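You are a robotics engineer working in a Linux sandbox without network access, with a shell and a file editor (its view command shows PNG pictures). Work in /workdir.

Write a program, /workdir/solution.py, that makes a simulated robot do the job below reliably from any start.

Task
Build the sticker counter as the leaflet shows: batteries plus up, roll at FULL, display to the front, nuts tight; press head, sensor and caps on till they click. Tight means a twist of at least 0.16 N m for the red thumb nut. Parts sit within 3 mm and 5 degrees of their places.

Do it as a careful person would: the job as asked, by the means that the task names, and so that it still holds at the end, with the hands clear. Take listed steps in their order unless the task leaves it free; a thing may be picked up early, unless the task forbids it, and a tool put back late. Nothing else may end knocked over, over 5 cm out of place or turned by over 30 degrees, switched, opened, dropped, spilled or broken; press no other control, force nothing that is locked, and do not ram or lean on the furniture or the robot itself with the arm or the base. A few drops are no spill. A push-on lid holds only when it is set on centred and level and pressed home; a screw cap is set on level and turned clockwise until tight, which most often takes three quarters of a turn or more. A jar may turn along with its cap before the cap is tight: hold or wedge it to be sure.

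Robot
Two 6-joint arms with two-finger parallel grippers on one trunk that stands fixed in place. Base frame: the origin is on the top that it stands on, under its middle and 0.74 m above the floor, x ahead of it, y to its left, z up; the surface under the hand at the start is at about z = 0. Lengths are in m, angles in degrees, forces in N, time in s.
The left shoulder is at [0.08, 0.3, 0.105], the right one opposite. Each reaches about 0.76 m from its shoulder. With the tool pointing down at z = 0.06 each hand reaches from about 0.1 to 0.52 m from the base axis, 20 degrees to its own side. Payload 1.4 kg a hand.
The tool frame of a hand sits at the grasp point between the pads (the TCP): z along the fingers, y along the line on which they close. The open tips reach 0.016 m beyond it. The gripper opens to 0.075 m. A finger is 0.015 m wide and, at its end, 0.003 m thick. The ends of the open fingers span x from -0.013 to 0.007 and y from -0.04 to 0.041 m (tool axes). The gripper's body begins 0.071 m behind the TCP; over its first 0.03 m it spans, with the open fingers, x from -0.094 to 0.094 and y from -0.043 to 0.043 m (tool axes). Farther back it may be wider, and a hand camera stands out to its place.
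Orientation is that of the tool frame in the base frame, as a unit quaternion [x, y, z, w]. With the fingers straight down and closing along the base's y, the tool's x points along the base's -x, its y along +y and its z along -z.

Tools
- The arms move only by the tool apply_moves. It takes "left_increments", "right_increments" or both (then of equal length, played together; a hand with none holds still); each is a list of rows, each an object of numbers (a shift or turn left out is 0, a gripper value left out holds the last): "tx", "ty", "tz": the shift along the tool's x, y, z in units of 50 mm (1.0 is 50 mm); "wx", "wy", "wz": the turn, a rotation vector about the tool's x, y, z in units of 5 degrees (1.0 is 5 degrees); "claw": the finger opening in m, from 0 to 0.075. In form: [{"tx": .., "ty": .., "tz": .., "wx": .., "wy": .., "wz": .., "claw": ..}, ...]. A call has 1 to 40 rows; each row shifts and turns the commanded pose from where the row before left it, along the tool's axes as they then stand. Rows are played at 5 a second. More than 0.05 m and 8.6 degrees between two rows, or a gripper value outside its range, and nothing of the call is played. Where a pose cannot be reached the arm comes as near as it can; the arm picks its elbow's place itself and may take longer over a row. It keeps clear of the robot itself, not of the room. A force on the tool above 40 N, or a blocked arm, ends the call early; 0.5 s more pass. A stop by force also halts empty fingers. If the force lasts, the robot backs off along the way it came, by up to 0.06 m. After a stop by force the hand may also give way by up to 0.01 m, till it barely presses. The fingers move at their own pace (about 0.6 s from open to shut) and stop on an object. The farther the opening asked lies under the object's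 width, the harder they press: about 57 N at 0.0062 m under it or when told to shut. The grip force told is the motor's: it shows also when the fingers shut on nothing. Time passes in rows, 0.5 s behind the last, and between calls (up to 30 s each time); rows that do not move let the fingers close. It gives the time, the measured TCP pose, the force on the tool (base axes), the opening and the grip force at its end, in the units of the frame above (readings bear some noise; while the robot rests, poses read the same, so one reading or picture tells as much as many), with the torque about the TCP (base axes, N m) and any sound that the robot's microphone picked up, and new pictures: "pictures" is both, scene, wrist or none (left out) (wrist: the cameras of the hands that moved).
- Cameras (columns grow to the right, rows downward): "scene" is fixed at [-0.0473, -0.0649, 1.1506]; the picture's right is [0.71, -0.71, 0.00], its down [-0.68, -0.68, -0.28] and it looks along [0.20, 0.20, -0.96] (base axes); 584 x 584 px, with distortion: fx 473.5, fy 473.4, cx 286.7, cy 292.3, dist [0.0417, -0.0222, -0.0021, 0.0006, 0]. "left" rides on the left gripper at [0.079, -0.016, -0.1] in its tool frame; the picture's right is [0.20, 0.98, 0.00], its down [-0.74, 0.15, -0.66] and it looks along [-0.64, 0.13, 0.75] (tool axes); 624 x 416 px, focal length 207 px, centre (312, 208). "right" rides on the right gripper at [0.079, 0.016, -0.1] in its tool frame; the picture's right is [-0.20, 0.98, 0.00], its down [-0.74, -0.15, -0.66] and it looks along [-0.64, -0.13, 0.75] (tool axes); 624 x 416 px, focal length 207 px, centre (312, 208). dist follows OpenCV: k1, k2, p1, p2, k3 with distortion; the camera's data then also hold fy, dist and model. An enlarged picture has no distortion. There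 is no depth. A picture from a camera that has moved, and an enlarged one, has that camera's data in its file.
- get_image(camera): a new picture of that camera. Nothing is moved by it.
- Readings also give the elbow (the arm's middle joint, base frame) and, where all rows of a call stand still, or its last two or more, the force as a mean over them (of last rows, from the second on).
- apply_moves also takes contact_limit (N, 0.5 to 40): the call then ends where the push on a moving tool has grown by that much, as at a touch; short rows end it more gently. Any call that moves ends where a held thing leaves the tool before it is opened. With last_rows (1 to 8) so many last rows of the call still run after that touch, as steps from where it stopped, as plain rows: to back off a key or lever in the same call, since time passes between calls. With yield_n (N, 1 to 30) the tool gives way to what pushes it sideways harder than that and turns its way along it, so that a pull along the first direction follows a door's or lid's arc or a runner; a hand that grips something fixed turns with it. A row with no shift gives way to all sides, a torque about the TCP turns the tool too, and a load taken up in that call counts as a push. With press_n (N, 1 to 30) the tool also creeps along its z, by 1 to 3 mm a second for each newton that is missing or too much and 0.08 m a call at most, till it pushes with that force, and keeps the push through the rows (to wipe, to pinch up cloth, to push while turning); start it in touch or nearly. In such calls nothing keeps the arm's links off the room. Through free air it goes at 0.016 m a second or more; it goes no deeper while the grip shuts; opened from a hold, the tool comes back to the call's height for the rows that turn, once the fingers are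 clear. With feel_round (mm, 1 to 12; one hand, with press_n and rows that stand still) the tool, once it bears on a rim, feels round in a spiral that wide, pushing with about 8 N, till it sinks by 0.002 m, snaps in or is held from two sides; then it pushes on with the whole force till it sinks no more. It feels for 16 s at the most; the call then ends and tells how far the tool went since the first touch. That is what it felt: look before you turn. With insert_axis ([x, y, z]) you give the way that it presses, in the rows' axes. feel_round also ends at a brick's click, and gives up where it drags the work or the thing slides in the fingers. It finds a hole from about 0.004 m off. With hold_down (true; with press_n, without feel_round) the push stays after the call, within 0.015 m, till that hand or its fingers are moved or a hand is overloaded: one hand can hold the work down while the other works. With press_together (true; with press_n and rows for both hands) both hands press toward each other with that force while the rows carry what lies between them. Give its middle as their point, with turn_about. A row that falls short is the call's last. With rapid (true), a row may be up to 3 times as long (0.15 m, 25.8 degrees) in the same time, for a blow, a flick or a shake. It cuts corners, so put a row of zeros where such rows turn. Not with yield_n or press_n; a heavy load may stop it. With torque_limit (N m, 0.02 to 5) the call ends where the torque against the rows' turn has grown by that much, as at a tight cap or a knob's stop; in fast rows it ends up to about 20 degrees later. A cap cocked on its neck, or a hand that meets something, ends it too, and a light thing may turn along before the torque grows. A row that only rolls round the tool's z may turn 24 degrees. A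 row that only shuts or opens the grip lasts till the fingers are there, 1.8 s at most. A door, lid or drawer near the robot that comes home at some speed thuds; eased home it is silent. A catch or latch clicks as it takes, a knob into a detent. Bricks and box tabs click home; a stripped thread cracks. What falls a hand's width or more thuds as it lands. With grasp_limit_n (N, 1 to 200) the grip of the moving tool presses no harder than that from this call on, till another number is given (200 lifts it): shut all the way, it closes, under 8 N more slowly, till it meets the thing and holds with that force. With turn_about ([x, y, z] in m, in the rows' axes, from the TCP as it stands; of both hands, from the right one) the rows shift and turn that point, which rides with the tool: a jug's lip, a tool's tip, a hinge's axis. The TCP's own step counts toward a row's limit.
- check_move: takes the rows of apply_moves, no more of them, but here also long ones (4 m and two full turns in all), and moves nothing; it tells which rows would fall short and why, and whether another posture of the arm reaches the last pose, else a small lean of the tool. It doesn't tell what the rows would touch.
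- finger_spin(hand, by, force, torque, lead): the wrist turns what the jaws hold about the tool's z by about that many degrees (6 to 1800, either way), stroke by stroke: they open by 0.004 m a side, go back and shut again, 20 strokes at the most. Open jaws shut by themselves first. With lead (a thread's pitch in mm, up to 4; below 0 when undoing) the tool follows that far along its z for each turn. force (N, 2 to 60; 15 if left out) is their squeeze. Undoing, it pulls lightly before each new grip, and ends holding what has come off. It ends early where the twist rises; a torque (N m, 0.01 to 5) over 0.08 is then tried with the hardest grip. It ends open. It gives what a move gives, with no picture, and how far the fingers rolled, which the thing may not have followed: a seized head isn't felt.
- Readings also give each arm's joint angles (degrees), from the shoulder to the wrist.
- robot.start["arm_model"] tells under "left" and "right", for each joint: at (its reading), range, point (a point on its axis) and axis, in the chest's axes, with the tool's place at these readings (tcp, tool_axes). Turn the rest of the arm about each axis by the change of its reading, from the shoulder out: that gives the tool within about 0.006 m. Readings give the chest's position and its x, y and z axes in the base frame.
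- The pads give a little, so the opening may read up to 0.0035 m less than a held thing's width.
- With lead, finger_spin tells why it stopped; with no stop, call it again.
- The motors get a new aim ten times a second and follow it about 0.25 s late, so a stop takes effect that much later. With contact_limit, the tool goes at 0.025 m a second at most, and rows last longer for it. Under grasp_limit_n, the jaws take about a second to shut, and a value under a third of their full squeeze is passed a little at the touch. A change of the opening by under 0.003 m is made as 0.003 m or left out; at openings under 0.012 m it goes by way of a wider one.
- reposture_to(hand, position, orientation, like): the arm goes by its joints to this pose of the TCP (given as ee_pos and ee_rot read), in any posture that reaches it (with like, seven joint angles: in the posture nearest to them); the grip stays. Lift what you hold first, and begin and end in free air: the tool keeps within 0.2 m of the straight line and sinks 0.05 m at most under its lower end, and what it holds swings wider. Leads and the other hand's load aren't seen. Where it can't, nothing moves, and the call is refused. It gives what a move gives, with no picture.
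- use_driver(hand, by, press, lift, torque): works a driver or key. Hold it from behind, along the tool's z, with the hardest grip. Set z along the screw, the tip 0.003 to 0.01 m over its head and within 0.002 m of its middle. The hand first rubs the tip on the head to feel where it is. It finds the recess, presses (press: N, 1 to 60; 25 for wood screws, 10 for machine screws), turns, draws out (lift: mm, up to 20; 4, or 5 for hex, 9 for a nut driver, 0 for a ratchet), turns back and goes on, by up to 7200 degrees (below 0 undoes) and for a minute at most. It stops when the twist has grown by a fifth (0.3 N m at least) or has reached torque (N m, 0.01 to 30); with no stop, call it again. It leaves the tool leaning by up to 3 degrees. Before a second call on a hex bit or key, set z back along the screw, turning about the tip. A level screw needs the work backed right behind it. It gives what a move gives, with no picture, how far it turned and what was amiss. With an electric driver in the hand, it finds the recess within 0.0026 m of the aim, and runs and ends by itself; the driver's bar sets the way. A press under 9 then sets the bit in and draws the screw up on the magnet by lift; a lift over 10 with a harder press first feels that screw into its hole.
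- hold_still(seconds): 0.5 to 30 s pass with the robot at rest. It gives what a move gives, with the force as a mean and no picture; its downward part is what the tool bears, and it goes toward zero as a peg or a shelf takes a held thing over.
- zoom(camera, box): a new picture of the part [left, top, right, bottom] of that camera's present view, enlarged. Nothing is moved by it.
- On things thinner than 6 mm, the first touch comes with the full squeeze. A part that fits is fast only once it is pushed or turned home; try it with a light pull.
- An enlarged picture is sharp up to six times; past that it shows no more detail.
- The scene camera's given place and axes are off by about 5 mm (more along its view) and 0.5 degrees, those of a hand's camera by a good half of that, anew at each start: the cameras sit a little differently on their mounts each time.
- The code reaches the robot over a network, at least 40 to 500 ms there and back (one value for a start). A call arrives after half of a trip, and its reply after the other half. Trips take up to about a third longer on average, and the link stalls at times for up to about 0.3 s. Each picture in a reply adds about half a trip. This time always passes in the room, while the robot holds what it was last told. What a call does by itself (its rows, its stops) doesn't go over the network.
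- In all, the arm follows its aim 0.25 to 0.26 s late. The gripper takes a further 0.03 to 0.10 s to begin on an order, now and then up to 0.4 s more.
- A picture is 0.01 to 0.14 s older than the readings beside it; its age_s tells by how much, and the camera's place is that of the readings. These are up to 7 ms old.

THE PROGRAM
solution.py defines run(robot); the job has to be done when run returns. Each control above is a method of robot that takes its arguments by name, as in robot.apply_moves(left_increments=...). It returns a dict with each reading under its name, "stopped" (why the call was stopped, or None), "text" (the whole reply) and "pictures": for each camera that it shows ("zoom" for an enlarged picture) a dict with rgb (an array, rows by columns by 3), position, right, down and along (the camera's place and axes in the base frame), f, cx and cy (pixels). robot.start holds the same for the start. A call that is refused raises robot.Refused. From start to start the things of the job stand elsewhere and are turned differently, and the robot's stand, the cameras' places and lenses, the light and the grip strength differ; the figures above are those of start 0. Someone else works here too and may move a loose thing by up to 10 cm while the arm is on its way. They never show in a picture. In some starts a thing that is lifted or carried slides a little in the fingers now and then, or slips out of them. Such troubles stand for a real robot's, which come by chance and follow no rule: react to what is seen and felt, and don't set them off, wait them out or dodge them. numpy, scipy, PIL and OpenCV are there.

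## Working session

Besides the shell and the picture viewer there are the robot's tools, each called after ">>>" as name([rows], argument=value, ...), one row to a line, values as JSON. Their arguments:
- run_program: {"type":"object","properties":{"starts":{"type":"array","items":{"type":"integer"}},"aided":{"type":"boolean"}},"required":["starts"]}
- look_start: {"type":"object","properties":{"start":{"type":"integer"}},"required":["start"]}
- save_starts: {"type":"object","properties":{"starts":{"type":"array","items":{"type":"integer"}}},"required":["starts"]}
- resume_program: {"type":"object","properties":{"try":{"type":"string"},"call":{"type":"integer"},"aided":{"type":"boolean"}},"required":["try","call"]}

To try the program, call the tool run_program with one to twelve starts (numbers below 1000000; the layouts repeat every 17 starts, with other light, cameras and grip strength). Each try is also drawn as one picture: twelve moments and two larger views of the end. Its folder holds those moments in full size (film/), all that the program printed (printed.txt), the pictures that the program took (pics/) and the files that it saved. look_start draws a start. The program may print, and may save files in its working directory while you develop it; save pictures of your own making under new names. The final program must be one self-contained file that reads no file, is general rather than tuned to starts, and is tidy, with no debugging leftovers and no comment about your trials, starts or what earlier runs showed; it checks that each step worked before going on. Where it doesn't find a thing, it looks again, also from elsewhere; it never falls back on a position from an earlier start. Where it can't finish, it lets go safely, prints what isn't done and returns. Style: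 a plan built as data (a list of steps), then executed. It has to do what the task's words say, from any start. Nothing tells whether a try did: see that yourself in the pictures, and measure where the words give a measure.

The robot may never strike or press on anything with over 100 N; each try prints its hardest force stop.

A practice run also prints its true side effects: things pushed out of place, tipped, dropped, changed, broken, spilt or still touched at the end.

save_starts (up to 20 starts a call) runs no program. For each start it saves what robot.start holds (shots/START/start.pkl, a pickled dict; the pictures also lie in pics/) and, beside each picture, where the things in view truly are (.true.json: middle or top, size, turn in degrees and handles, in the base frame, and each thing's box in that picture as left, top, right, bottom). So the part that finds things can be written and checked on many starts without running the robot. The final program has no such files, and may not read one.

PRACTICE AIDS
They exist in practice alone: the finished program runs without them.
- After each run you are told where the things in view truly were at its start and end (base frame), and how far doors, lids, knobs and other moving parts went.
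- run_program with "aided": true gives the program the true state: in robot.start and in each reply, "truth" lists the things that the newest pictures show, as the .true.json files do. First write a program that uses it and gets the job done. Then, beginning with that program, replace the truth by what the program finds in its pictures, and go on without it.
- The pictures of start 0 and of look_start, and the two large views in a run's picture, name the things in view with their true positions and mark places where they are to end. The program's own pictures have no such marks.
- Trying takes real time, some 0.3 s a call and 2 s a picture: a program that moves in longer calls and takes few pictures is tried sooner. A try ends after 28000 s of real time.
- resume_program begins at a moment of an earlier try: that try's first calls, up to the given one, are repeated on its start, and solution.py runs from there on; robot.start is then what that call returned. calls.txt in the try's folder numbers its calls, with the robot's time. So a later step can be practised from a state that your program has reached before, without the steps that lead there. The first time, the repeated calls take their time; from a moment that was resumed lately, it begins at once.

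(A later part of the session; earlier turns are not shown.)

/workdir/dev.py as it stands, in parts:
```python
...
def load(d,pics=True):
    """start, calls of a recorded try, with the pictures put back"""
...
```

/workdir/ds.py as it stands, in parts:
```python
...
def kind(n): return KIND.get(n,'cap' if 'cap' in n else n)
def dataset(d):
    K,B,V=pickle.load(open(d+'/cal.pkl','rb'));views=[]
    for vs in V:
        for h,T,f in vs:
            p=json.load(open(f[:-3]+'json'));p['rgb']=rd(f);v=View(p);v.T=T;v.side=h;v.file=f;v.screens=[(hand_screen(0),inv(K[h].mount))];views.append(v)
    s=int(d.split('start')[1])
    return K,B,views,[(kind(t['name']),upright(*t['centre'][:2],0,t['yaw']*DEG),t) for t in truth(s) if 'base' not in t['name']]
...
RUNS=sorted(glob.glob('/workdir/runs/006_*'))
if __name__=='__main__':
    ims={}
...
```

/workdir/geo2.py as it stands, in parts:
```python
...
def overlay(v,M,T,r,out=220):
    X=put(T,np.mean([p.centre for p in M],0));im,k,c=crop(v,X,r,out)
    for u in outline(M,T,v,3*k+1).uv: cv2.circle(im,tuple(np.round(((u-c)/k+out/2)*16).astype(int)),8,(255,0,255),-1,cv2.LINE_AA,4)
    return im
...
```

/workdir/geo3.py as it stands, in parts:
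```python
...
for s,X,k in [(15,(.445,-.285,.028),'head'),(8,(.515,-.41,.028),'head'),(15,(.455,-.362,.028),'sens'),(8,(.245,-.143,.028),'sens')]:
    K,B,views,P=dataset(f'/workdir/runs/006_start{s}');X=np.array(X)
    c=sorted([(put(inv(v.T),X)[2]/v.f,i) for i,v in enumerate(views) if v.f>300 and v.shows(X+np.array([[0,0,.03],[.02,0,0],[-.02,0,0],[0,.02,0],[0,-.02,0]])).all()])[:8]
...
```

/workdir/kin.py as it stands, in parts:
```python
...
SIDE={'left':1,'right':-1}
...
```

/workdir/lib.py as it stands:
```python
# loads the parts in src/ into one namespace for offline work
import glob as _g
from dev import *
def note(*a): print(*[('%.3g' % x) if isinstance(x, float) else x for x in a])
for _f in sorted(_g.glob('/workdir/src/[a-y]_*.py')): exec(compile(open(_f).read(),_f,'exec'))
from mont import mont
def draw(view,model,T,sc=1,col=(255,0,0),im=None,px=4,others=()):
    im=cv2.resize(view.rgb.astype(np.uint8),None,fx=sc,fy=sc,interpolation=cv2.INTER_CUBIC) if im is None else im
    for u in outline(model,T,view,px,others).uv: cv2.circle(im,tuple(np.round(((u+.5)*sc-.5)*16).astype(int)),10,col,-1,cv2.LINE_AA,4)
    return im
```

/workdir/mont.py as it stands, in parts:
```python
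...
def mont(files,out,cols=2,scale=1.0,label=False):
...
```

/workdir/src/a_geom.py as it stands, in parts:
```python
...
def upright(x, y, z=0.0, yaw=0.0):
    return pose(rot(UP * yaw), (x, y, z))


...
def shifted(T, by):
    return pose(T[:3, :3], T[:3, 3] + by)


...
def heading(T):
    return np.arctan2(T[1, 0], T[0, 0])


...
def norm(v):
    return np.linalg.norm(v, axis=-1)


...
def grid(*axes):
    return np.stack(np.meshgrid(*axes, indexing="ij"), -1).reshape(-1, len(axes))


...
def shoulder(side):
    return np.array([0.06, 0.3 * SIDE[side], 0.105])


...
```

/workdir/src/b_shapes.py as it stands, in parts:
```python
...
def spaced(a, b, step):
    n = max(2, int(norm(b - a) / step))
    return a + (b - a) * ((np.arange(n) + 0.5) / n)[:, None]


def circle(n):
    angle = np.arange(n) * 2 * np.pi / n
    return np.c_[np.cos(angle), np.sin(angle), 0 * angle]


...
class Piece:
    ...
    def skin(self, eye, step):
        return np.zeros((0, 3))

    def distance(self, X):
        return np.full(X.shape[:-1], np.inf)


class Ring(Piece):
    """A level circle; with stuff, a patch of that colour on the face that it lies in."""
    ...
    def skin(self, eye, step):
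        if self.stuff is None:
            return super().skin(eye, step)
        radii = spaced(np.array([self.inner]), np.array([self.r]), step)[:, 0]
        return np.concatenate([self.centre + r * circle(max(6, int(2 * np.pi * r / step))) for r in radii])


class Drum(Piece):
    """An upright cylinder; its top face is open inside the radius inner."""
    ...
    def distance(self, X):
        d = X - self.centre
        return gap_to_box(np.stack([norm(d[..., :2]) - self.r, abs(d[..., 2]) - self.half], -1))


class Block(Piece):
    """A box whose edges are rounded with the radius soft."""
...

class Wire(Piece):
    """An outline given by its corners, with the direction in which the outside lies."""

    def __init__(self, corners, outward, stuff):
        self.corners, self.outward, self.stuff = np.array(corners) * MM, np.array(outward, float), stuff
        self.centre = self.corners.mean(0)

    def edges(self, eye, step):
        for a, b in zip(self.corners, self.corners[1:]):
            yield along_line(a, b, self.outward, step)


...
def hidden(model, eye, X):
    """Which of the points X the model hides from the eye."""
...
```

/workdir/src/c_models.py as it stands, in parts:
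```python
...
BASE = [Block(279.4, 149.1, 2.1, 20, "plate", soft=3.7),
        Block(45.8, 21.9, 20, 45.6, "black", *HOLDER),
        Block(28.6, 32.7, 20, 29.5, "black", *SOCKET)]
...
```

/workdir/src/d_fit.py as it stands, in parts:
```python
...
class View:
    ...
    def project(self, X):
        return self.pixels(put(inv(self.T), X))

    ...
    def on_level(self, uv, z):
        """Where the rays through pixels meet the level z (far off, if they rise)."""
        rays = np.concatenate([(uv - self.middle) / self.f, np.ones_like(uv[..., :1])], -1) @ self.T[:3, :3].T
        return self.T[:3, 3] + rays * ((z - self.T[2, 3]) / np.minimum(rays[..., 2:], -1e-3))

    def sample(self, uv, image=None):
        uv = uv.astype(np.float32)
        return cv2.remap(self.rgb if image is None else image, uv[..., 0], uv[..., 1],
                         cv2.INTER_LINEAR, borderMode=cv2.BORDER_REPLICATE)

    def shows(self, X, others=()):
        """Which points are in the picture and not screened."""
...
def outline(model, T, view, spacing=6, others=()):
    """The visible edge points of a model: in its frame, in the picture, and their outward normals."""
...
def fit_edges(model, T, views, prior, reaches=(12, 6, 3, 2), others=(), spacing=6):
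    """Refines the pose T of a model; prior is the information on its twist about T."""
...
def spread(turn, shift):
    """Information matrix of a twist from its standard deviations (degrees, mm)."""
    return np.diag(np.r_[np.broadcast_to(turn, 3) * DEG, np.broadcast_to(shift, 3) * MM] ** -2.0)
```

View /workdir/v/a.png

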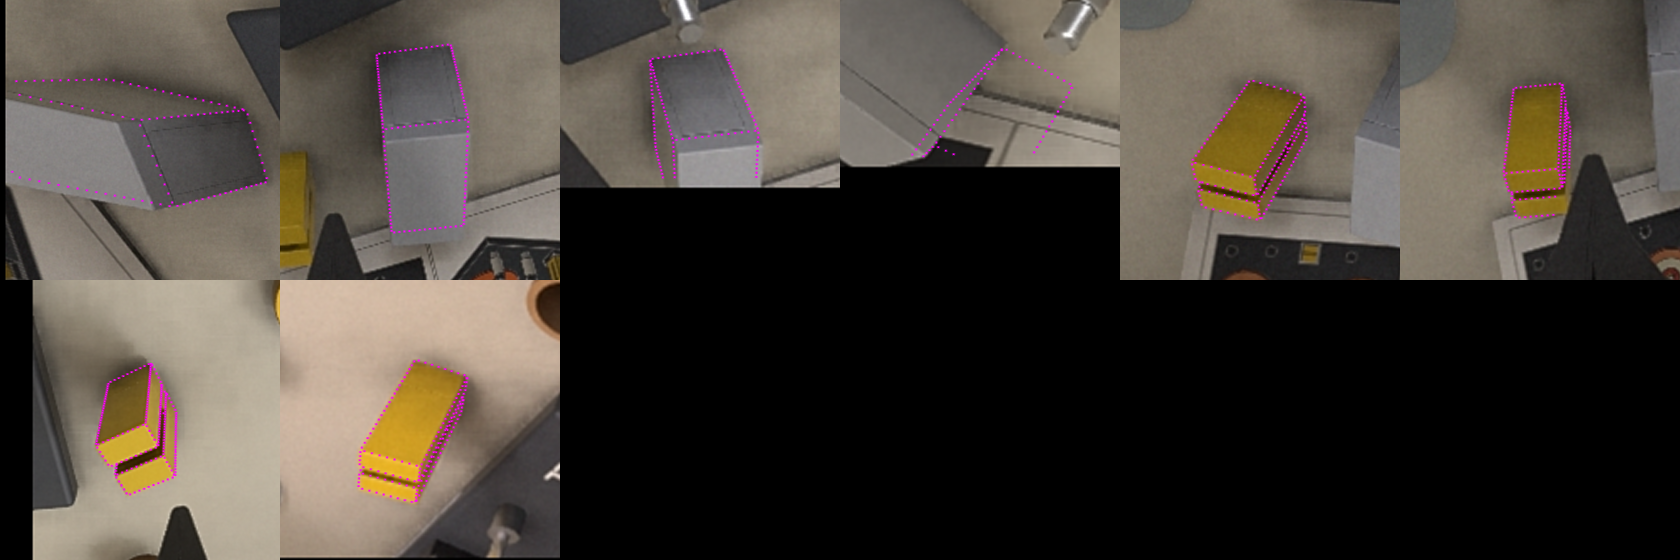

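```bash
cd /workdir && cat >> src/c_models.py <<'E'

Kind = namedtuple("Kind", "count model height radius")
KINDS = {
    "battery": Kind(2, [Drum(6.85, 0, 33.7, "green", inner=7), Drum(6.85, 33.7, 48.3, "gold", inner=3.5, rims=(False, True)),
                        Ring(2.6, 50)], 50, 7),
    "sensor": Kind(1, [Block(21.8, 10.7, 0, 54, "yellow", y=k * 7.55) for k in (-1, 1)] + [Block(21, 6, 0, 20, "yellow")], 54, 17),
    "head": Kind(1, [Block(55, 31, 0, 62, "grey")], 62, 32),
    "bush": Kind(2, [Drum(13.85, 0, 12, "gold", inner=6), Ring(5.15, 12, "hole")], 12, 14),
    "platter": Kind(2, [Drum(45.1, 0, 2, "orange", inner=12), Drum(12.25, 2, 32.6, "orange", inner=13),
                        Ring(10.45, 36, "orange", inner=6), Ring(5.1, 36, "hole")], 36, 45),
    "roll": Kind(1, [Drum(28.85, 0, 34, "print", inner=29), Ring(28, 34, "cream", inner=16), Ring(12.7, 34, "hole")], 34, 29),
    "core": Kind(1, [Drum(15.8, 0, 34, "brown", inner=13), Ring(12.6, 34, "hole")], 34, 16),
    "flange": Kind(2, [Drum(42.1, 0, 3, "clear", inner=13, rims=(False, True)), Drum(11.9, 3, 14.6, "blue", inner=6),
                       Ring(5.05, 15, "hole")], 15, 42),
    "nut": Kind(2, [Drum(13.45, 1.5, 12, "red", inner=8), Ring(7.1, 13, "gold", inner=4.5), Ring(4.1, 13, "hole")], 13, 14),
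    "roller": Kind(3, [Drum(8.95, 0, 36, "shade", inner=9), Ring(8.95, 36, "white", inner=4), Ring(3.05, 36, "hole")], 36, 9),
    "cap": Kind(3, [Drum(7.3, 0, 11.3, "black")], 12, 7.5),
}

E
cat > col1.py <<'E'
from ds import *
def table_colour(v,B):
    X=grid(np.arange(.1,.53,.01),np.arange(-.43,.45,.01),[0.]);X=X[v.shows(X,[(BASE,B)])]
    if len(X)<30: return None
    l=np.log(v.sample(v.project(X)[None])[0]+4);l=l[l.max(1)<np.log(252)] if (l.max(1)<np.log(252)).sum()>20 else l
    return np.median(l,0)
if __name__=='__main__':
  data={}
  for d in RUNS:
    K,B,views,P=dataset(d);s=int(d.split('start')[1]);W={'left':[],'right':[]}
    P=[(k,T) for k,T,t in P]
    if s==15: P+=[('head',upright(.463,-.281,0,162*DEG)),('sensor',upright(.477,-.352,0,72*DEG))]
    if s==8: P+=[('sensor',upright(.239,-.155,0,18*DEG))]
    for v in views:
        w=table_colour(v,B)
        if w is None: continue
        W[v.side].append([w[0]-w[1],w[2]-w[1],np.exp(w[1])])
        def add(n,X):
            if len(X): data.setdefault(n,[]).append(np.log(v.sample(v.project(X)[None])[0]+4)-w)
        X=grid(np.arange(.1,.5,.02),np.arange(-.43,.45,.02),[0.]);add('table',X[v.shows(X,[(BASE,B)]+[(KINDS[k].model,T) for k,T in P])][::3])
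        for k,T in P:
            M=KINDS[k].model
            if v.f<300 or norm(T[:3,3]-v.T[:3,3])>.36: continue
            f=fit_edges(M,T,[v],spread(.01,[2,2,.5]),(4,2))
            if f.count<15 or f.support<.6: continue
            eye=put(inv(f.T),v.T[:3,3])
            for p in M:
                X=p.skin(eye,.003 if k not in('platter','flange') else .006)
                if len(X): X=put(f.T,X[~hidden(M,eye,X)]);add(k+'.'+p.stuff,X[v.shows(X,[(BASE,B)])])
    print(s,*[f'{np.mean(W[h],0)} +- {np.std(W[h],0)}' for h in W])
  data={k:np.concatenate(v) for k,v in data.items()};pickle.dump(data,open('col1.pkl','wb'))
  for k,l in data.items():
    f=np.c_[l[:,0]-l[:,1],l[:,2]-l[:,1],l[:,1]];q=np.percentile(f,[5,25,50,75,95],axis=0);print('%-15s'%k,len(f),'RG',q[:,0],'BG',q[:,1],'L',q[:,2])
E
python3 col1.py
```

```text
0 [  0.1   -0.16 156.05] +- [ 0.01  0.01 17.38] [  0.09  -0.17 143.45] +- [ 0.01  0.01 12.1 ]
1 [  0.05  -0.1  157.02] +- [ 0.01  0.01 12.68] [  0.07  -0.12 172.75] +- [ 0.01  0.01 13.02]
10 [  0.14  -0.2  145.04] +- [0.01 0.01 8.93] [  0.18  -0.2  152.98] +- [ 0.01  0.01 16.4 ]
11 [  0.    -0.06 169.88] +- [0.01 0.01 7.16] [  0.04  -0.09 144.95] +- [ 0.01  0.01 12.71]
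14 [  0.14  -0.15 148.97] +- [0.03 0.01 9.97] [  0.14  -0.19 133.72] +- [0.01 0.01 7.69]
15 [ -0.01  -0.06 158.49] +- [0.   0.01 7.01] [  0.07  -0.1  128.37] +- [ 0.01  0.01 15.2 ]
2 [  0.07  -0.12 162.67] +- [ 0.02  0.01 13.81] [  0.04  -0.12 154.37] +- [0.01 0.01 7.42]
3 [  0.07  -0.09 159.76] +- [ 0.02  0.01 10.91] [  0.09  -0.12 161.51] +- [ 0.01  0.01 11.29]
6 [  0.06  -0.07 183.41] +- [ 0.03  0.01 13.85] [  0.05  -0.08 179.45] +- [ 0.01  0.   10.1 ]
7 [  0.09  -0.13 143.58] +- [ 0.01  0.01 13.09] [  0.13  -0.17 122.96] +- [ 0.01  0.01 14.76]
8 [  0.13  -0.12 174.98] +- [ 0.01  0.01 10.52] [  0.06  -0.12 162.57] +- [ 0.    0.01 13.99]
9 [  0.08  -0.15 173.09] +- [ 0.01  0.   10.27] [  0.08  -0.15 159.73] +- [ 0.01  0.01 15.2 ]
table           30607 RG [-0.04 -0.02 -0.01  0.    0.09] BG [-0.15 -0.01  0.    0.01  0.03] L [-0.44 -0.09  0.01  0.07  0.16]
platter.orange  13786 RG [0.44 0.52 0.56 0.58 0.71] BG [-0.98 -0.7  -0.63 -0.51 -0.34] L [-0.93 -0.58 -0.49 -0.42 -0.33]
platter.hole    958 RG [0.43 0.68 0.82 0.97 1.3 ] BG [-1.55 -1.18 -0.97 -0.74 -0.24] L [-2.73 -2.26 -1.86 -1.5  -1.22]
core.brown      3684 RG [0.12 0.17 0.2  0.23 0.26] BG [-0.37 -0.29 -0.24 -0.21 -0.14] L [-1.14 -0.81 -0.37 -0.28 -0.18]
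core.hole       1784 RG [0.12 0.22 0.29 0.38 0.49] BG [-0.7  -0.49 -0.36 -0.21 -0.11] L [-2.38 -1.94 -1.64 -1.27 -1.01]
nut.red         4418 RG [0.51 0.8  0.92 1.   1.05] BG [-0.09 -0.04 -0.02  0.    0.05] L [-1.44 -1.18 -1.07 -0.98 -0.82]
nut.gold        1809 RG [0.17 0.22 0.26 0.37 0.43] BG [-1.   -0.87 -0.79 -0.71 -0.6 ] L [-0.69 -0.59 -0.51 -0.43 -0.32]
nut.hole        938 RG [0.25 0.32 0.36 0.43 0.57] BG [-1.96 -1.72 -1.51 -1.33 -1.15] L [-2.08 -1.79 -1.64 -1.49 -1.27]
roll.print      1602 RG [-0.82 -0.39 -0.08  0.02  0.05] BG [-0.35 -0.24 -0.05  0.06  0.15] L [-0.68 -0.49 -0.34 -0.17 -0.  ]
roll.cream      3229 RG [-0.02 -0.01 -0.    0.    0.01] BG [-0.12 -0.11 -0.1  -0.09 -0.07] L [-0.02  0.05  0.11  0.16  0.22]
bush.gold       2622 RG [0.13 0.2  0.23 0.24 0.26] BG [-1.15 -1.05 -0.99 -0.87 -0.49] L [-0.84 -0.62 -0.49 -0.32  0.05]
bush.hole       707 RG [0.01 0.17 0.27 0.32 0.43] BG [-1.97 -1.57 -1.23 -0.39  0.  ] L [-1.87 -1.56 -1.33 -1.18 -0.99]
roller.shade    3014 RG [-0.04 -0.03 -0.02 -0.    0.02] BG [-0.05  0.    0.04  0.05  0.07] L [-0.57 -0.32 -0.14  0.01  0.16]
roller.white    2330 RG [-0.05 -0.04 -0.03 -0.02 -0.02] BG [0.04 0.05 0.06 0.07 0.08] L [0.15 0.21 0.25 0.29 0.36]
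roller.hole     1082 RG [-0.04 -0.03 -0.01  0.    0.05] BG [-0.06  0.    0.03  0.06  0.09] L [-1.62 -1.23 -0.89 -0.65 -0.4 ]
flange.clear    8408 RG [-0.11 -0.09 -0.08 -0.08 -0.06] BG [0.07 0.08 0.09 0.09 0.11] L [-0.32 -0.22 -0.17 -0.13 -0.05]
flange.blue     1698 RG [-0.57 -0.52 -0.47 -0.4  -0.23] BG [0.37 0.54 0.57 0.6  0.63] L [-1.13 -0.76 -0.59 -0.5  -0.41]
flange.hole     880 RG [-0.92 -0.64 -0.45 -0.2  -0.06] BG [0.17 0.44 0.65 0.73 0.85] L [-2.34 -1.84 -1.58 -1.37 -0.83]
battery.green   1706 RG [-0.7  -0.58 -0.46 -0.35 -0.21] BG [-0.38 -0.33 -0.3  -0.26 -0.18] L [-1.15 -0.91 -0.77 -0.62 -0.44]
battery.gold    1888 RG [-0.05  0.17  0.21  0.23  0.26] BG [-1.01 -0.86 -0.75 -0.54 -0.14] L [-0.6  -0.45 -0.36 -0.25  0.41]
cap.black       475 RG [-0.05 -0.04 -0.02 -0.    0.03] BG [-0.02  0.04  0.08  0.1   0.12] L [-1.54 -1.35 -1.26 -1.09 -0.87]
roll.hole       950 RG [0.17 0.21 0.27 0.36 0.53] BG [-0.76 -0.43 -0.28 -0.2  -0.12] L [-2.55 -2.01 -1.54 -1.23 -1.02]
sensor.yellow   1259 RG [0.1  0.12 0.13 0.16 0.26] BG [-1.83 -1.05 -0.77 -0.63 -0.42] L [-1.1  -0.66 -0.32 -0.15  0.02]
head.grey       652 RG [-0.06 -0.05 -0.02 -0.    0.01] BG [-0.03 -0.01  0.06  0.11  0.12] L [-0.71 -0.48 -0.35 -0.27  0.08]
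```

```bash
cd /workdir && cat > src/f_detect.py <<'E'

# ---------------------------------------------------------------- finding things by colour

# Ranges of log red/green, log blue/green and log green, each less that of the table.
COLOURS = {
    "table": ((-0.025, 0.03), (-0.04, 0.02), (-0.5, 0.3)),
    "orange": ((0.4, 0.8), (-1.1, -0.3), (-1.0, -0.1)),
    "brown": ((0.13, 0.27), (-0.38, -0.14), (-1.2, -0.1)),
    "red": ((0.5, 1.2), (-0.15, 0.1), (-1.5, -0.5)),
    "gold": ((0.05, 0.4), (-1.3, -0.35), (-1.1, 0.5)),
    "yellow": ((0.05, 0.22), (-2.2, -0.45), (-1.1, 0.3)),
    "green": ((-0.9, -0.2), (-0.45, -0.12), (-1.3, -0.3)),
    "blue": ((-0.7, -0.25), (0.3, 0.8), (-1.3, -0.2)),
    "clear": ((-0.13, -0.06), (0.07, 0.14), (-0.45, 0.05)),
    "cream": ((-0.03, 0.02), (-0.16, -0.075), (-0.15, 0.4)),
    "print": ((-0.9, -0.12), (-0.3, 0.2), (-0.9, -0.1)),
    "white": ((-0.15, -0.015), (0.045, 0.2), (0.05, 0.7)),
    "shade": ((-0.06, 0.02), (-0.05, 0.09), (-0.6, 0.3)),
    "grey": ((-0.08, -0.02), (0.085, 0.16), (-0.45, 0.25)),
    "side": ((-0.07, 0.02), (-0.03, 0.15), (-0.85, 0.0)),
    "display": ((-0.14, -0.03), (-0.35, -0.08), (-1.0, 0.0)),
    "black": ((-0.1, 0.06), (-0.05, 0.2), (-2.5, -0.8)),
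    "hole": ((-3, 3), (-3, 3), (-4, -0.6)),
}
KEY_COLOURS = {"battery": ("green", 17), "sensor": ("yellow", 27), "head": ("grey", 62), "bush": ("gold", 8),
               "platter": ("orange", 2), "roll": ("cream", 34), "core": ("brown", 25), "flange": ("blue", 10),
               "nut": ("red", 8), "roller": ("white", 36), "cap": ("black", 7)}
CELL = 2.5 * MM
MAP_X, MAP_Y = np.arange(-0.06, 0.8, CELL), np.arange(-0.9, 0.9, CELL)


def table_colour(view, base):
    """The log colour of the table in a view, or None if it shows too little of it."""
    X = grid(np.arange(0.05, 0.52, 0.012), np.arange(-0.44, 0.45, 0.012), [0.0])
    X = X[view.shows(X, [(BASE, base)])]
    return np.median(np.log(view.sample(view.project(X)[None])[0] + 4), 0) if len(X) > 40 else None


def likeness(view, stuff):
    """A picture of how much (0 to 1) each pixel looks like the stuff."""
    if stuff not in view.memo:
        log = np.log(cv2.GaussianBlur(view.rgb, (0, 0), 0.5) + 4) - view.white.astype(np.float32)
        tones = np.dstack([log[..., 0] - log[..., 1], log[..., 2] - log[..., 1], log[..., 1]])
        low, high = np.array(COLOURS[stuff], np.float32).T
        excess = (tones - tones.clip(low, high)) / (0.3 * (high - low)).clip(None, 0.12)
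        view.memo[stuff] = np.exp(-(excess**2).sum(2))
    return view.memo[stuff]


def hand_free(view):
    """A picture that is 1 where no screen is in the way."""
    if "free" not in view.memo:
        uv = grid(np.arange(0.0, view.size[0], 4), np.arange(0.0, view.size[1], 4)) + 1.5
        free = view.shows(put(view.T, np.c_[(uv - view.middle) / view.f, np.ones(len(uv))] * 0.3))
        free = cv2.erode(free.reshape(-1, (view.size[1] + 3) // 4).T.astype(np.float32), np.ones((3, 3)))
        view.memo["free"] = cv2.resize(free, tuple(view.size), interpolation=cv2.INTER_NEAREST)
    return view.memo["free"]


def level_maps(view, stuff, z):
    """The likeness of stuff on the level z of the map, and the weight of this view there."""
    C = inv(view.T)[:3] @ [[0, CELL, MAP_X[0]], [CELL, 0, MAP_Y[0]], [0, 0, z], [0, 0, 1]]
    H = np.array([[view.f, 0, view.middle[0]], [0, view.f, view.middle[1]], [0, 0, 1]]) @ C
    like, free = (cv2.warpPerspective(image, H, (len(MAP_Y), len(MAP_X)), flags=cv2.WARP_INVERSE_MAP | cv2.INTER_LINEAR)
                  for image in (likeness(view, stuff), hand_free(view)))
    ahead = C[2, 0] * np.arange(len(MAP_Y)) + C[2, 1] * np.arange(len(MAP_X))[:, None] + C[2, 2] > 0.02
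    steep = 1 + ((MAP_X[:, None] - view.T[0, 3]) ** 2 + (MAP_Y - view.T[1, 3]) ** 2) / 0.25**2
    return like, (free * ahead / steep**2).astype(np.float32)


def consensus(views, stuff, z, floor=0.03):
    maps = [level_maps(view, stuff, z) for view in views]
    weight = sum(w for _, w in maps)
    return sum(like * w for like, w in maps) / (weight + floor), weight


def match(kind, T, shifts, view, others=()):
    """How well (0 to 1) a view shows the colours of a part at T moved by each shift; and how much of it shows."""
    model, eye = KINDS[kind].model, put(inv(T), view.T[:3, 3])
    groups, total, count = [], 0, 0
    for piece in model:
        X = piece.skin(eye, max(2 * MM, KINDS[kind].radius / 6 * MM))
        X = put(T, X[~hidden(model, eye, X)])
        total += len(X)
        X = X[view.shows(X, others)]
        count += len(X)
        if len(X) > 2:
            like = view.sample(view.project(X + shifts[:, None]), likeness(view, piece.stuff)).mean(1)
            groups.append(np.minimum(like / SHARES.get(piece.stuff, 0.9), 1))
    if not groups:
        return np.zeros(len(shifts)), 0.0
    key = KEY_COLOURS[kind][0]
    line = outline(model, T, view, 4, others)
    uv = line.uv + line.normal * max(2.5, 3 * MM * view.f / norm(eye))
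    X = view.on_level(uv, T[2, 3] + 0.5 * KINDS[kind].height * MM)
    X = X[~hidden(model, eye, put(inv(T), 2 * X - view.T[:3, 3])) & view.shows(X, others)]
    if len(X) > 2:
        groups.append(1 - view.sample(view.project(X + shifts[:, None]), likeness(view, key)).mean(1))
    return np.exp(np.log(np.array(groups) + 0.02).mean(0)), count / total


SHARES = {"print": 0.3, "hole": 0.7, "gold": 0.8}


def locate(kind, T, views, span, others=()):
    """The best pose of a part on the table within span of T, and its score over the views."""
    ticks = np.linspace(-span, span, 2 * int(span / (1.5 * MM)) + 1)
    shifts, best = grid(ticks, ticks, [0.0]), (0.0, T)
    middle = put(T, [[0, 0, 0.5 * KINDS[kind].height * MM]])
    views = sorted((v for v in views if v.shows(middle, others)[0]), key=lambda v: norm(middle[0] - v.T[:3, 3]) ** 2 / v.f)[:6]
    for yaw in np.arange(0, 180, 12 if kind in BOXES else 180) * DEG:
        turned = T @ upright(0, 0, 0, yaw)
        found = [match(kind, turned, shifts, view, others) for view in views]
        score = sum(s * share for s, share in found) / (sum(share for _, share in found) + 0.1) + 0 * shifts[:, 0]
        best = max(best, (score.max(), shifted(turned, shifts[score.argmax()])), key=lambda b: b[0])
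    return best


def candidates(kind, views, others):
    """Places where the views agree on a part of this kind, best first, as (score, pose)."""
    stuff, z = KEY_COLOURS[kind]
    radius = KINDS[kind].radius * MM
    votes = cv2.GaussianBlur(consensus(views, stuff, z * MM)[0], (0, 0), 0.6 * min(radius, 0.03) / CELL)
    X = grid(MAP_X, MAP_Y, [5 * MM]).reshape(*votes.shape, 3)
    votes *= np.min([norm(X[..., :2] - shoulder(side)[:2]) for side in SIDE], 0) < 0.68
    votes -= cv2.GaussianBlur(votes, (0, 0), 2 * radius / CELL)
    found = []
    for _ in range(KINDS[kind].count + 7):
        i, j = np.unravel_index(votes.argmax(), votes.shape)
        if votes[i, j] > 0.03:
            found.append(locate(kind, upright(*X[i, j, :2]), views, max(0.006, 0.4 * radius), others))
        votes[norm(X - X[i, j]) < 1.5 * radius + 0.008] = 0
    return sorted(found, key=lambda f: -f[0])

E
python3 - <<'E'
s=open('/workdir/src/c_models.py').read()
s=s.replace('''Kind(1, [Block(55, 31, 0, 62, "grey")], 62, 32)''','''Kind(1, [Block(55, 31, 0, 62, "side"), Patch(53, 29, 62, "grey")], 62, 32)''')
s+='BOXES = ("head", "sensor")\n'
open('/workdir/src/c_models.py','w').write(s)
s=open('/workdir/src/b_shapes.py').read()
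s=s.replace('''class Wire(Piece):''','''class Patch(Piece):
    """A coloured rectangle on a level face."""

    def __init__(self, sx, sy, z, stuff):
        self.centre, self.half, self.stuff = UP * z * MM, np.array([sx, sy]) * MM / 2, stuff

    def skin(self, eye, step):
        return self.centre + grid(*[spaced(np.array([-h]), np.array([h]), step)[:, 0] for h in self.half], [0.0])


class Wire(Piece):''')
open('/workdir/src/b_shapes.py','w').write(s)
E
cat > d1.py <<'E'
from ds import *
import time,sys
def prep(d,full=True):
    K,B,views,P=dataset(d)
    if full: views=[v for v in views if v.f<300]
    for h in SIDE:
        V=[v for v in views if v.side==h];W=[table_colour(v,B) for v in V];w=np.median([x for x in W if x is not None],0)
        for v,x in zip(V,W): v.white=w if x is None else w+np.clip(x[1]-w[1],-.3,.3)
    return K,B,views,P
if __name__=='__main__':
  ims=[]
  for d in RUNS[int(sys.argv[1])::2]:
    t=time.time();K,B,views,P=prep(d);s='%s: '%d[-7:];res={}
    for k in KINDS:
        C=candidates(k,views,[(BASE,B)]);n=KINDS[k].count;tr=[T for kk,T,_ in P if kk==k];res[k]=C
        s+=k[:4]+' '+','.join('%d%s'%(c*100,('*' if min(norm(T[:3,3]-x[:3,3]) for x in tr)<.006 else '') if tr else '') for c,T in C[:n])+'|'+','.join('%d%s'%(c*100,'!!' if tr and min(norm(T[:3,3]-x[:3,3]) for x in tr)<.006 else '') for c,T in C[n:n+1])+' '
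    print(s,'%.0fs'%(time.time()-t),flush=True);pickle.dump(res,open(d+'/det.pkl','wb'))
E
python3 d1.py 0 & python3 d1.py 1; wait
```

```text
_start0: batt 98*,94*|70 sens 94|49 head 95|77 bush 98*,85|85 plat 89*,85*|22 roll 95*|22 core 92*|62 flan 98*,96*|31 nut 91*,84*|33 roll 74*,56,56|49 cap 91,91,90|60  27s
_start1: batt 86*,81*|64 sens 90|70 head 97|76 bush 91*,85|82 plat 86*,83|19 roll 93*|19 core 81|63 flan 98*,98*|42 nut 90*,86*|34 roll 80*,73*,63|47 cap 96*,95,95|66  28s
start10: batt 97*,69*|48 sens 97|69 head 95|89 bush 97*,97*|90 plat 90*,87*|20 roll 93*| core 89*|64 flan 97*,74|52 nut 78*,74*|45 roll 81*,46,45|39 cap 94,86,80|79  27s
start11: batt 95*,92|92!! sens 97|50 head 96|66 bush 99*,98*|88 plat 95*,90*|21 roll 97*|43 core 86*|58 flan 98*,95*|52 nut 85*,85*|42 roll 68*,68*,55|36 cap 96,95,80|78  27s
start14: batt 96*,91*|38 sens 94|72 head 95|77 bush 92,90*|89!! plat 94*,82*|21 roll 93*|19 core 84|68 flan 98*,97*|30 nut 93*,87*|31 roll 72*,60,55*|55 cap 93,88,87|74  24s
start15: batt 96*,90*|86 sens 92|83 head 96|77 bush 99*,96*|79 plat 94*,83*|28 roll 98*|42 core 85|66 flan 99*,90*|48 nut 84*,78*|47 roll 44*,39,38|37 cap 94,94,90|83  24s
_start2: batt 96*,93*|65 sens 97|70 head 97|79 bush 92,86|85 plat 97*,88*|20 roll 98*|26 core 80|68 flan 100*,97*|42 nut 88*,84*|30 roll 81*,59,45*|32 cap 94,93,93|82  22s
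_start3: batt 97*,96*|70 sens 95|65 head 95|61 bush 98*,96*|88 plat 92*,85*|19 roll 88*|25 core 85*|61 flan 98*,93*|42 nut 85*,79*|29 roll 91*,80*,64|36 cap 96,93,93|77  22s
_start6: batt 96*,96*|62 sens 92|63 head 91|67 bush 99*,85|77!! plat 86*,85|17 roll 53*|24 core 83|60 flan 99*,97*|35 nut 92*,87*|23 roll 79*,57,56|42 cap 97*,96,94|72  24s
_start7: batt 93*,82*|35 sens 93|67 head 99|85 bush 96*,95|83 plat 97*,88*|23 roll 88*|43 core 94*|71 flan 97*,97*|31 nut 83*,77*|36 roll 57,49,41*|32 cap 94,90*,87*|72  24s
_start8: batt 97*,85|81 sens 92|63 head 93|83 bush 99*,98*|87 plat 95*,89*|24 roll 97*|55 core 90*|73 flan 97*,95*|41 nut 86*,84*|46 roll 41,30,29|28 cap 95,92,85|83  22s
_start9: batt 95*,93|54 sens 92|56 head 74|74 bush 99*,99*|88 plat 94*,83*|28 roll 94*|47 core 92*|64 flan 91*,78*|51 nut 89*,82*|47 roll 75*,56*,37|35 cap 94,91,85*|84  22s
```

```bash
cd /workdir && cat > d2.py <<'E'
from d1 import *
ims=[]
for s in(0,8,15,2):
    d=f'/workdir/runs/006_start{s}';K,B,views,P=prep(d);res=pickle.load(open(d+'/det.pkl','rb'))
    m,w=consensus(views,'table',0,1e-4);dk=consensus(views,'hole',0,1e-4)[0]
    im=np.dstack([m*255,m*255,np.maximum(m,dk*.6)*255]).astype(np.uint8);im[w<.02]//=3;im=cv2.resize(im,None,fx=1.25,fy=1.25)[::-1,::-1].copy()
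    px=lambda p:(int(im.shape[1]-(p[1]-MAP_Y[0])*500),int(im.shape[0]-(p[0]-MAP_X[0])*500))
    for k,C in res.items():
        for i,(c,T) in enumerate(C[:KINDS[k].count+1]): cv2.putText(im,k[:4] if i<KINDS[k].count else k[:4].upper(),px(T[:3,3]),0,.35,(0,200,0) if i<KINDS[k].count else (255,0,0));cv2.circle(im,px(T[:3,3]),2,(255,0,255),-1)
    ims.append(im)
mont(ims,'v/a.png',2,1)
E
python3 d2.py
```

```text
(no output)
```

View /workdir/v/a.png

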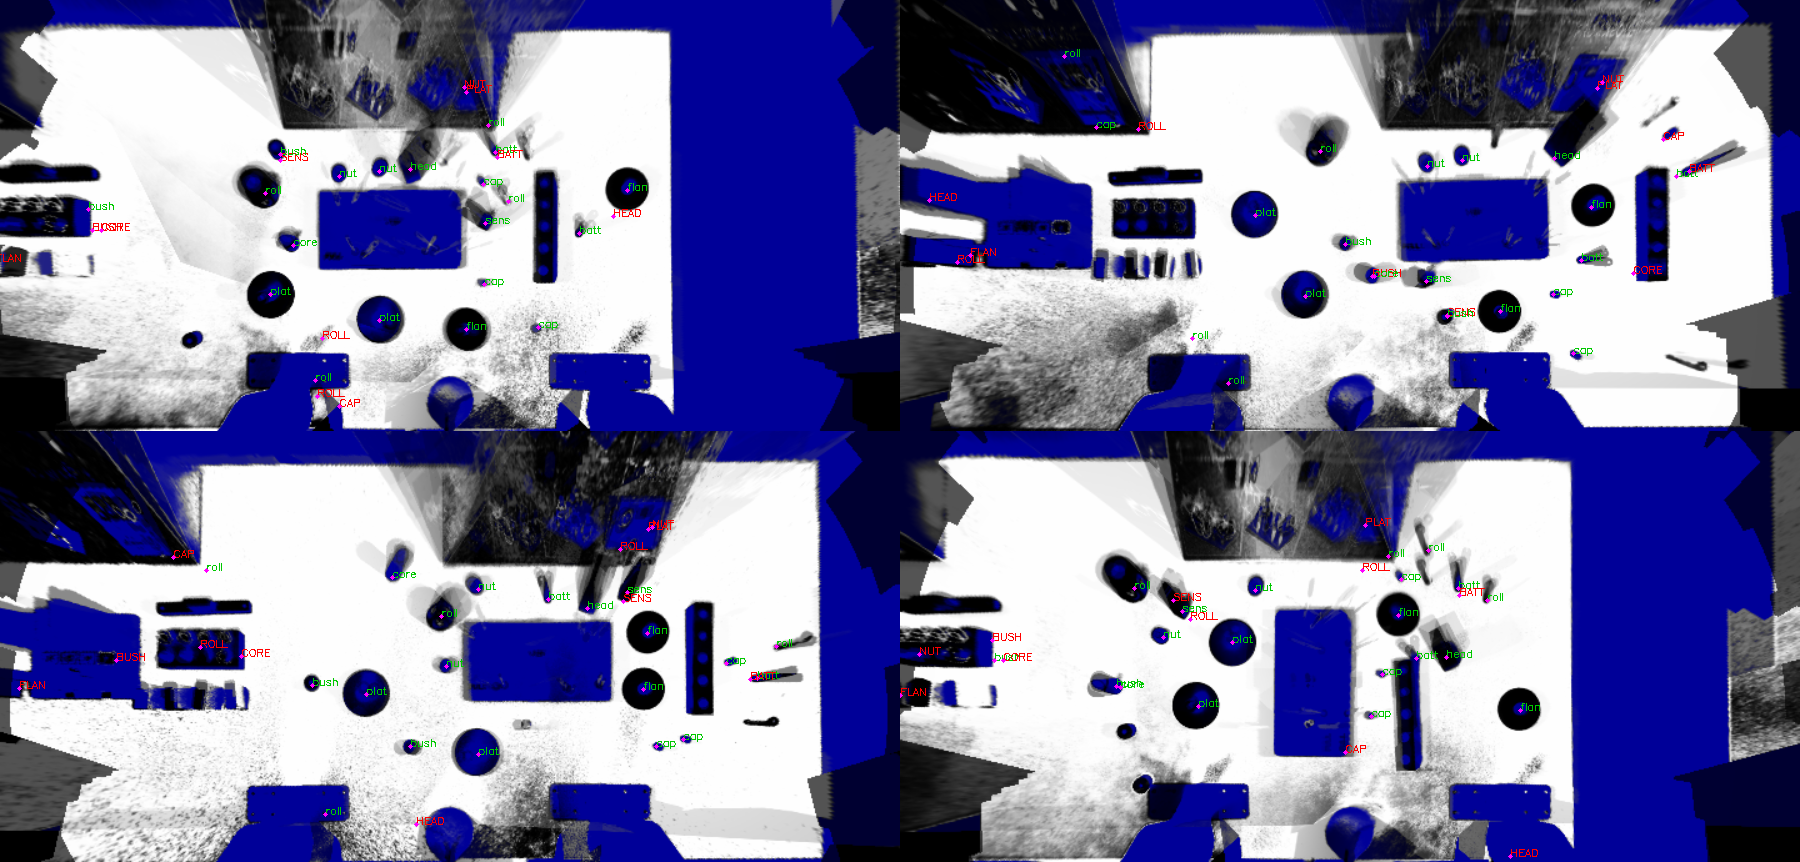

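```bash
cd /workdir && python3 - <<'E'
s=open('src/f_detect.py').read()
a=s.index('def likeness');b=s.index('def hand_free')
s=s[:a]+'''def in_range(log, stuff, softness=1.0):
    tones = np.dstack([log[..., 0] - log[..., 1], log[..., 2] - log[..., 1], log[..., 1]])
    low, high = np.array(COLOURS[stuff], np.float32).T
    excess = (tones - tones.clip(low, high)) / (softness * (0.3 * (high - low)).clip(None, 0.12))
    return np.exp(-(excess**2).sum(2))


def likeness(view, stuff):
    """A picture of how much (0 to 1) each pixel looks like the stuff, in the light that the table shows near it."""
    if "log" not in view.memo:
        log = np.log(cv2.GaussianBlur(view.rgb, (0, 0), 0.6) + 4) - view.white.astype(np.float32)
        coarse, light = cv2.resize(log, None, fx=0.125, fy=0.125, interpolation=cv2.INTER_AREA), 0
        for softness in (1.5, 1.0):
            table = in_range(coarse - light, "table", softness)[..., None]
            sums = cv2.GaussianBlur(np.dstack([coarse * table, table]), (0, 0), 0.018 * view.f)
            light = sums[..., :3] / (sums[..., 3:] + 0.05)
        view.memo["log"] = log - cv2.resize(light, tuple(view.size))
    if stuff not in view.memo:
        view.memo[stuff] = in_range(view.memo["log"], stuff)
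    return view.memo[stuff]


'''+s[b:]
a=s.index('def consensus')
s=s[:a]+'''def consensus(views, stuff, z):
    maps = [level_maps(view, stuff, z) for view in views]
    return sum(like * weight for like, weight in maps) / (sum(weight for _, weight in maps) + 0.01)


def disc(radius):
    n = 2 * int(radius / CELL) + 1
    return cv2.getStructuringElement(cv2.MORPH_ELLIPSE, (n, n))


def cell_of(X):
    index = np.round((np.asarray(X)[..., :2] - [MAP_X[0], MAP_Y[0]]) / CELL).astype(int)
    return index[..., 0].clip(0, len(MAP_X) - 1), index[..., 1].clip(0, len(MAP_Y) - 1)


def bare_table(views):
    """Maps of where the table was seen bare, and of how well each place was seen."""
    maps = [level_maps(view, "table", 0) for view in views]
    seen = np.max([weight for _, weight in maps], 0)
    bare = np.max([cv2.blur(like, (3, 3)) * (weight > 0.25 * seen) for like, weight in maps], 0)
    return (bare > 0.6) & (consensus(views, "table", 0) > 0.3 * seen / (seen + 0.01)), seen


def match(kind, T, shifts, view, others=()):
    """How well (0 to 1) a view shows the colours of a part at T moved by each shift; and how much of it shows."""
    model, eye = KINDS[kind].model, put(inv(T), view.T[:3, 3])
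    probes, total = [], 0
    for piece in model:
        X = piece.skin(eye, max(1.8, KINDS[kind].radius / 6) * MM)
        X = put(T, X[~hidden(model, eye, X)])
        probes.append((piece.stuff, X[view.shows(X, others)]))
        total += len(X)
    shown = sum(len(X) for _, X in probes) / total
    line = outline(model, T, view, 4, others)
    rim = view.on_level(line.uv + line.normal * max(2.5, 3 * MM * view.f / norm(eye)), T[2, 3])
    rim = rim[~hidden(model, eye, put(inv(T), rim)) & view.shows(rim, others)]
    scores = [np.ones(len(shifts)) * (shown > 0)]
    for stuff, X in probes + [("rim", rim)]:
        if len(X) > 2:
            like = view.sample(view.project(X + shifts[:, None]), likeness(view, KEY_COLOURS[kind][0] if stuff == "rim" else stuff)).mean(1)
            scores.append(np.minimum((1 - like if stuff == "rim" else like) / SHARES.get(stuff, 0.95), 1))
    return np.prod(scores, 0) ** 0.5, shown


Seen = namedtuple("Seen", "score weight fit view")


def square(span, step):
    ticks = np.linspace(-span, span, 2 * int(span / step) + 1)
    return grid(ticks, ticks, [0.0])


def observe(kind, T, view, span, others=()):
    """Looks in one view for a part that stands within span of T."""
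    shifts = square(span, max(1.2 * MM, span / 12))
    colour, shown = match(kind, T, shifts, view, others)
    T = shifted(T, shifts[(colour - 0.02 * norm(shifts) / span).argmax()])
    prior = spread([0.4, 0.4, 6 if kind in BOXES else 0.01], [3, 3, 1.5])
    fit = fit_edges(KINDS[kind].model, T, [view], prior, (3, 2, 1) if view.f > 300 else (1, 1), others, spacing=3)
    pixels = view.f * MM / norm(T[:3, 3] - view.T[:3, 3])
    return Seen(colour.max() * min(1, fit.support / 0.7), shown * min(pixels, 3) ** 2, fit, view)


def best_yaw(kind, T, views, span, others=()):
    """The pose near T at which the colours of a box fit the views best."""
    shifts, best = square(span, 2.5 * MM), (-1, T)
    for yaw in np.arange(0, 180, 10) * DEG:
        turned = T @ upright(0, 0, 0, yaw)
        score = sum(np.multiply(*match(kind, turned, shifts, view, others)) for view in views)
        best = max(best, (score.max(), shifted(turned, shifts[score.argmax()])), key=lambda b: b[0])
    return best[1]


def appraise(kind, T, views, others=(), span=0.008):
    """The score (0 to 1) of a part near T over the best views, its pose and the single results."""
    middle = put(T, [[0, 0, 0.6 * KINDS[kind].height * MM]])
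    views = sorted((v for v in views if v.shows(middle, others)[0]), key=lambda v: norm(middle[0] - v.T[:3, 3]) / v.f)[:5]
    if kind in BOXES and views:
        T = best_yaw(kind, T, views[:3], 2 * span, others)
    seen = [observe(kind, T, view, max(span, 0.3 * KINDS[kind].radius * MM), others) for view in views]
    weights = np.array([s.weight * s.score for s in seen]) + 1e-9
    if seen:
        T = seen[weights.argmax()].fit.T
        T = upright(*(weights**2 @ [s.fit.T[:2, 3] for s in seen] / (weights**2).sum()), 0, heading(T))
    return weights.sum() / (sum(s.weight for s in seen) + 0.03), T, seen


def peaks(kind, views, allowed, count):
    """The places on the map where the views agree most on the key colour of this kind."""
    stuff, z = KEY_COLOURS[kind]
    radius = KINDS[kind].radius * MM
    votes = consensus(views, stuff, z * MM)
    votes = cv2.GaussianBlur(votes, (0, 0), 0.6 * min(radius, 0.03) / CELL) - cv2.GaussianBlur(votes, (0, 0), 2 * radius / CELL)
    votes *= allowed
    for _ in range(count):
        i, j = np.unravel_index(votes.argmax(), votes.shape)
        if votes[i, j] < 0.02:
            return
        yield upright(MAP_X[i], MAP_Y[j])
        cv2.circle(votes, (int(j), int(i)), int((1.5 * radius + 0.008) / CELL), 0, -1)

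'''
s=s.replace('KEY_COLOURS = {','SHARES = {"print": 0.3, "hole": 0.7, "gold": 0.85}\nKEY_COLOURS = {')
open('src/f_detect.py','w').write(s)
s=open('d1.py').read()
s=s[:s.index("if __name__")]+'''def detect(B,views):
    bare,seen=bare_table(views);big=cv2.morphologyEx((~bare).astype(np.uint8),cv2.MORPH_OPEN,disc(.03))>0
    X=grid(MAP_X,MAP_Y,[.01]).reshape(*bare.shape,3);ok=(np.min([norm(X[...,:2]-shoulder(h)[:2]) for h in SIDE],0)<.66)&(BASE[0].distance(put(inv(B),X))>.004)&(X[...,0]>0)
    others=[(BASE,B)];res={}
    for k in['platter','flange','roll','head','sensor','nut','battery','core','bush','cap','roller']:
        small=KINDS[k].radius<25
        C=sorted([appraise(k,T,views,others) for T in peaks(k,views,ok&~(big&small),KINDS[k].count+4)],key=lambda c:-c[0]);res[k]=[c[:2] for c in C]
        for c,T,_ in C[:KINDS[k].count]:
            if c>.4: others.append((KINDS[k].model,T));ok&=np.min([p.distance(put(inv(T),X*[1,1,.1])) for p in KINDS[k].model],0)>.005
    return res
if __name__=='__main__':
  for d in RUNS[int(sys.argv[1])::2]:
    t=time.time();K,B,views,P=prep(d,len(sys.argv)<3);s='%s: '%d[-3:];res=detect(B,views)
    for k,C in res.items():
        n=KINDS[k].count;tr=[T for kk,T,_ in P if kk==k];e=lambda T:min(norm(T[:3,3]-x[:3,3]) for x in tr)*1000 if tr else 99
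        s+=k[:4]+' '+','.join('%d%s'%(c*100,('' if e(T)<4 else '(%d)'%e(T) if e(T)<15 else '?' if len(tr)>=n else '')) for c,T in C[:n])+'|'+','.join('%d%s'%(c*100,'!!' if e(T)<12 else '') for c,T in C[n:n+1])+' '
    print(s,'%.0fs'%(time.time()-t),flush=True);pickle.dump(res,open(d+'/det.pkl','wb'))
'''
open('d1.py','w').write(s)
E
python3 d1.py 0 & python3 d1.py 1; wait
```

```text
rt1: plat 82,16(4)|0 flan 96,96|4 roll 90|5 head 64|20 sens 62|58 nut 84,77|9 batt 84,75|73!! core 56|17 bush 79,49|37 cap 97,96,95|35 roll 89,77,77|20  19s
rt0: plat 68,66|1 flan 97,90|3 roll 82|5 head 43|22 sens 77|6 nut 79,78|10 batt 97,92|60!! core 20?|15 bush 98,95|32 cap 93,91,90|31 roll 67,13?,10|7  20s
t11: plat 94,85|0 flan 95,94|6 roll 91|7 head 55|17 sens 45|12 nut 81,76|7 batt 92(5),90|83!! core 58|14 bush 98,97|55 cap 92,92,88|44 roll 27,24(4),18(9)|12  21s
t10: plat 87,72|0 flan 96,81|10 roll 96|7 head 71|31 sens 96|44 nut 82,72|4 batt 96,55|0 core 20?|20 bush 98,97|45 cap 93,92,87|44 roll 85,5?,4?|4!!  23s
t15: plat 95,35|0 flan 94,88|6 roll 95|5 head 42|27 sens 87|86 nut 78,77|9 batt 95,86|69!! core 80(5)|16 bush 98,98|33 cap 92,91,90|47 roll 16?,14?,8?|6  22s
t14: plat 83,15(7)|1 flan 93,82|4 roll 95|5 head 28|21 sens 95|30 nut 87,82|8!! batt 96,84|0 core 38(9)|20 bush 96,96|42 cap 93,89,88|39 roll 79,23?,15?|13  21s
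rt3: plat 88,27|0 flan 95,89|5 roll 89|6 head 38|17 sens 53|15 nut 82,76|8 batt 95,91|80!! core 65|17 bush 97,96|33 cap 94,92,92|39 roll 94,86,16?|12  22s
rt2: plat 94,88|0 flan 97,92|3 roll 81|5 head 58|21 sens 90|88 nut 79,75|7 batt 93,92|3 core 40(5)|23 bush 96,83|44 cap 91,91,91|32 roll 57,14?,5?|3  22s
rt7: plat 89,67|1 flan 97,96|4 roll 96|4 head 46|17 sens 66|15 nut 87,76|2!! batt 89,69|0 core 91|22 bush 98,98|31 cap 91,89,87|36 roll 36,25(4),11|10  21s
rt6: plat 75,56|0 flan 97,81|2 roll 53|6 head 68|27 sens 57|44 nut 90,83|3 batt 96,91|0 core 18?|17 bush 98,90|41 cap 94,94,92|34 roll 80,15,10|10  22s
rt9: plat 92,75|0 flan 97,88|7 roll 94(4)|8 head 67|28 sens 79|8 nut 82,71|0 batt 93,92|0 core 91|22 bush 98,98|31 cap 89,88,87|43 roll 66,14?,12|5  22s
rt8: plat 92,74|0 flan 95,88|7 roll 87(4)|6 head 46|22 sens 88|11 nut 80,80|4 batt 97,88(5)|58 core 80|28 bush 98,97|35 cap 93,86,79|42 roll 9?,6?,4?|2  22s
```

```bash
cd /workdir && cat > d3.py <<'E'
from d1 import *
from geo2 import overlay
ims=[]
for d in RUNS:
    K,B,views,P=prep(d);res=pickle.load(open(d+'/det.pkl','rb'))
    for k,T,t in P+[(k,res[k][0][1],0) for k in('head','sensor')]:
        c,T2,seen=appraise(k,T,views,[(BASE,B)])
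        near=min([norm(T[:3,3]-x[:3,3]) for _,x in res[k]]+[1])
        if c<.45 or near>.012:
            s=max(seen,key=lambda s:s.weight);im=overlay(s.view,KINDS[k].model,s.fit.T,KINDS[k].radius*MM+.025,150)
            cv2.putText(im,'%s %s %d %s'%(d[-2:],k[:5],c*100,'miss' if near>.012 else ''),(2,12),0,.4,(255,255,0));cv2.putText(im,' '.join('%d/%d'%(x.score*100,x.fit.support*100) for x in seen[:3]),(2,145),0,.4,(255,255,0));ims.append(im)
print(len(ims));mont(ims[:60],'v/a.png',12,1)
E
python3 d3.py
```

```text
36
```

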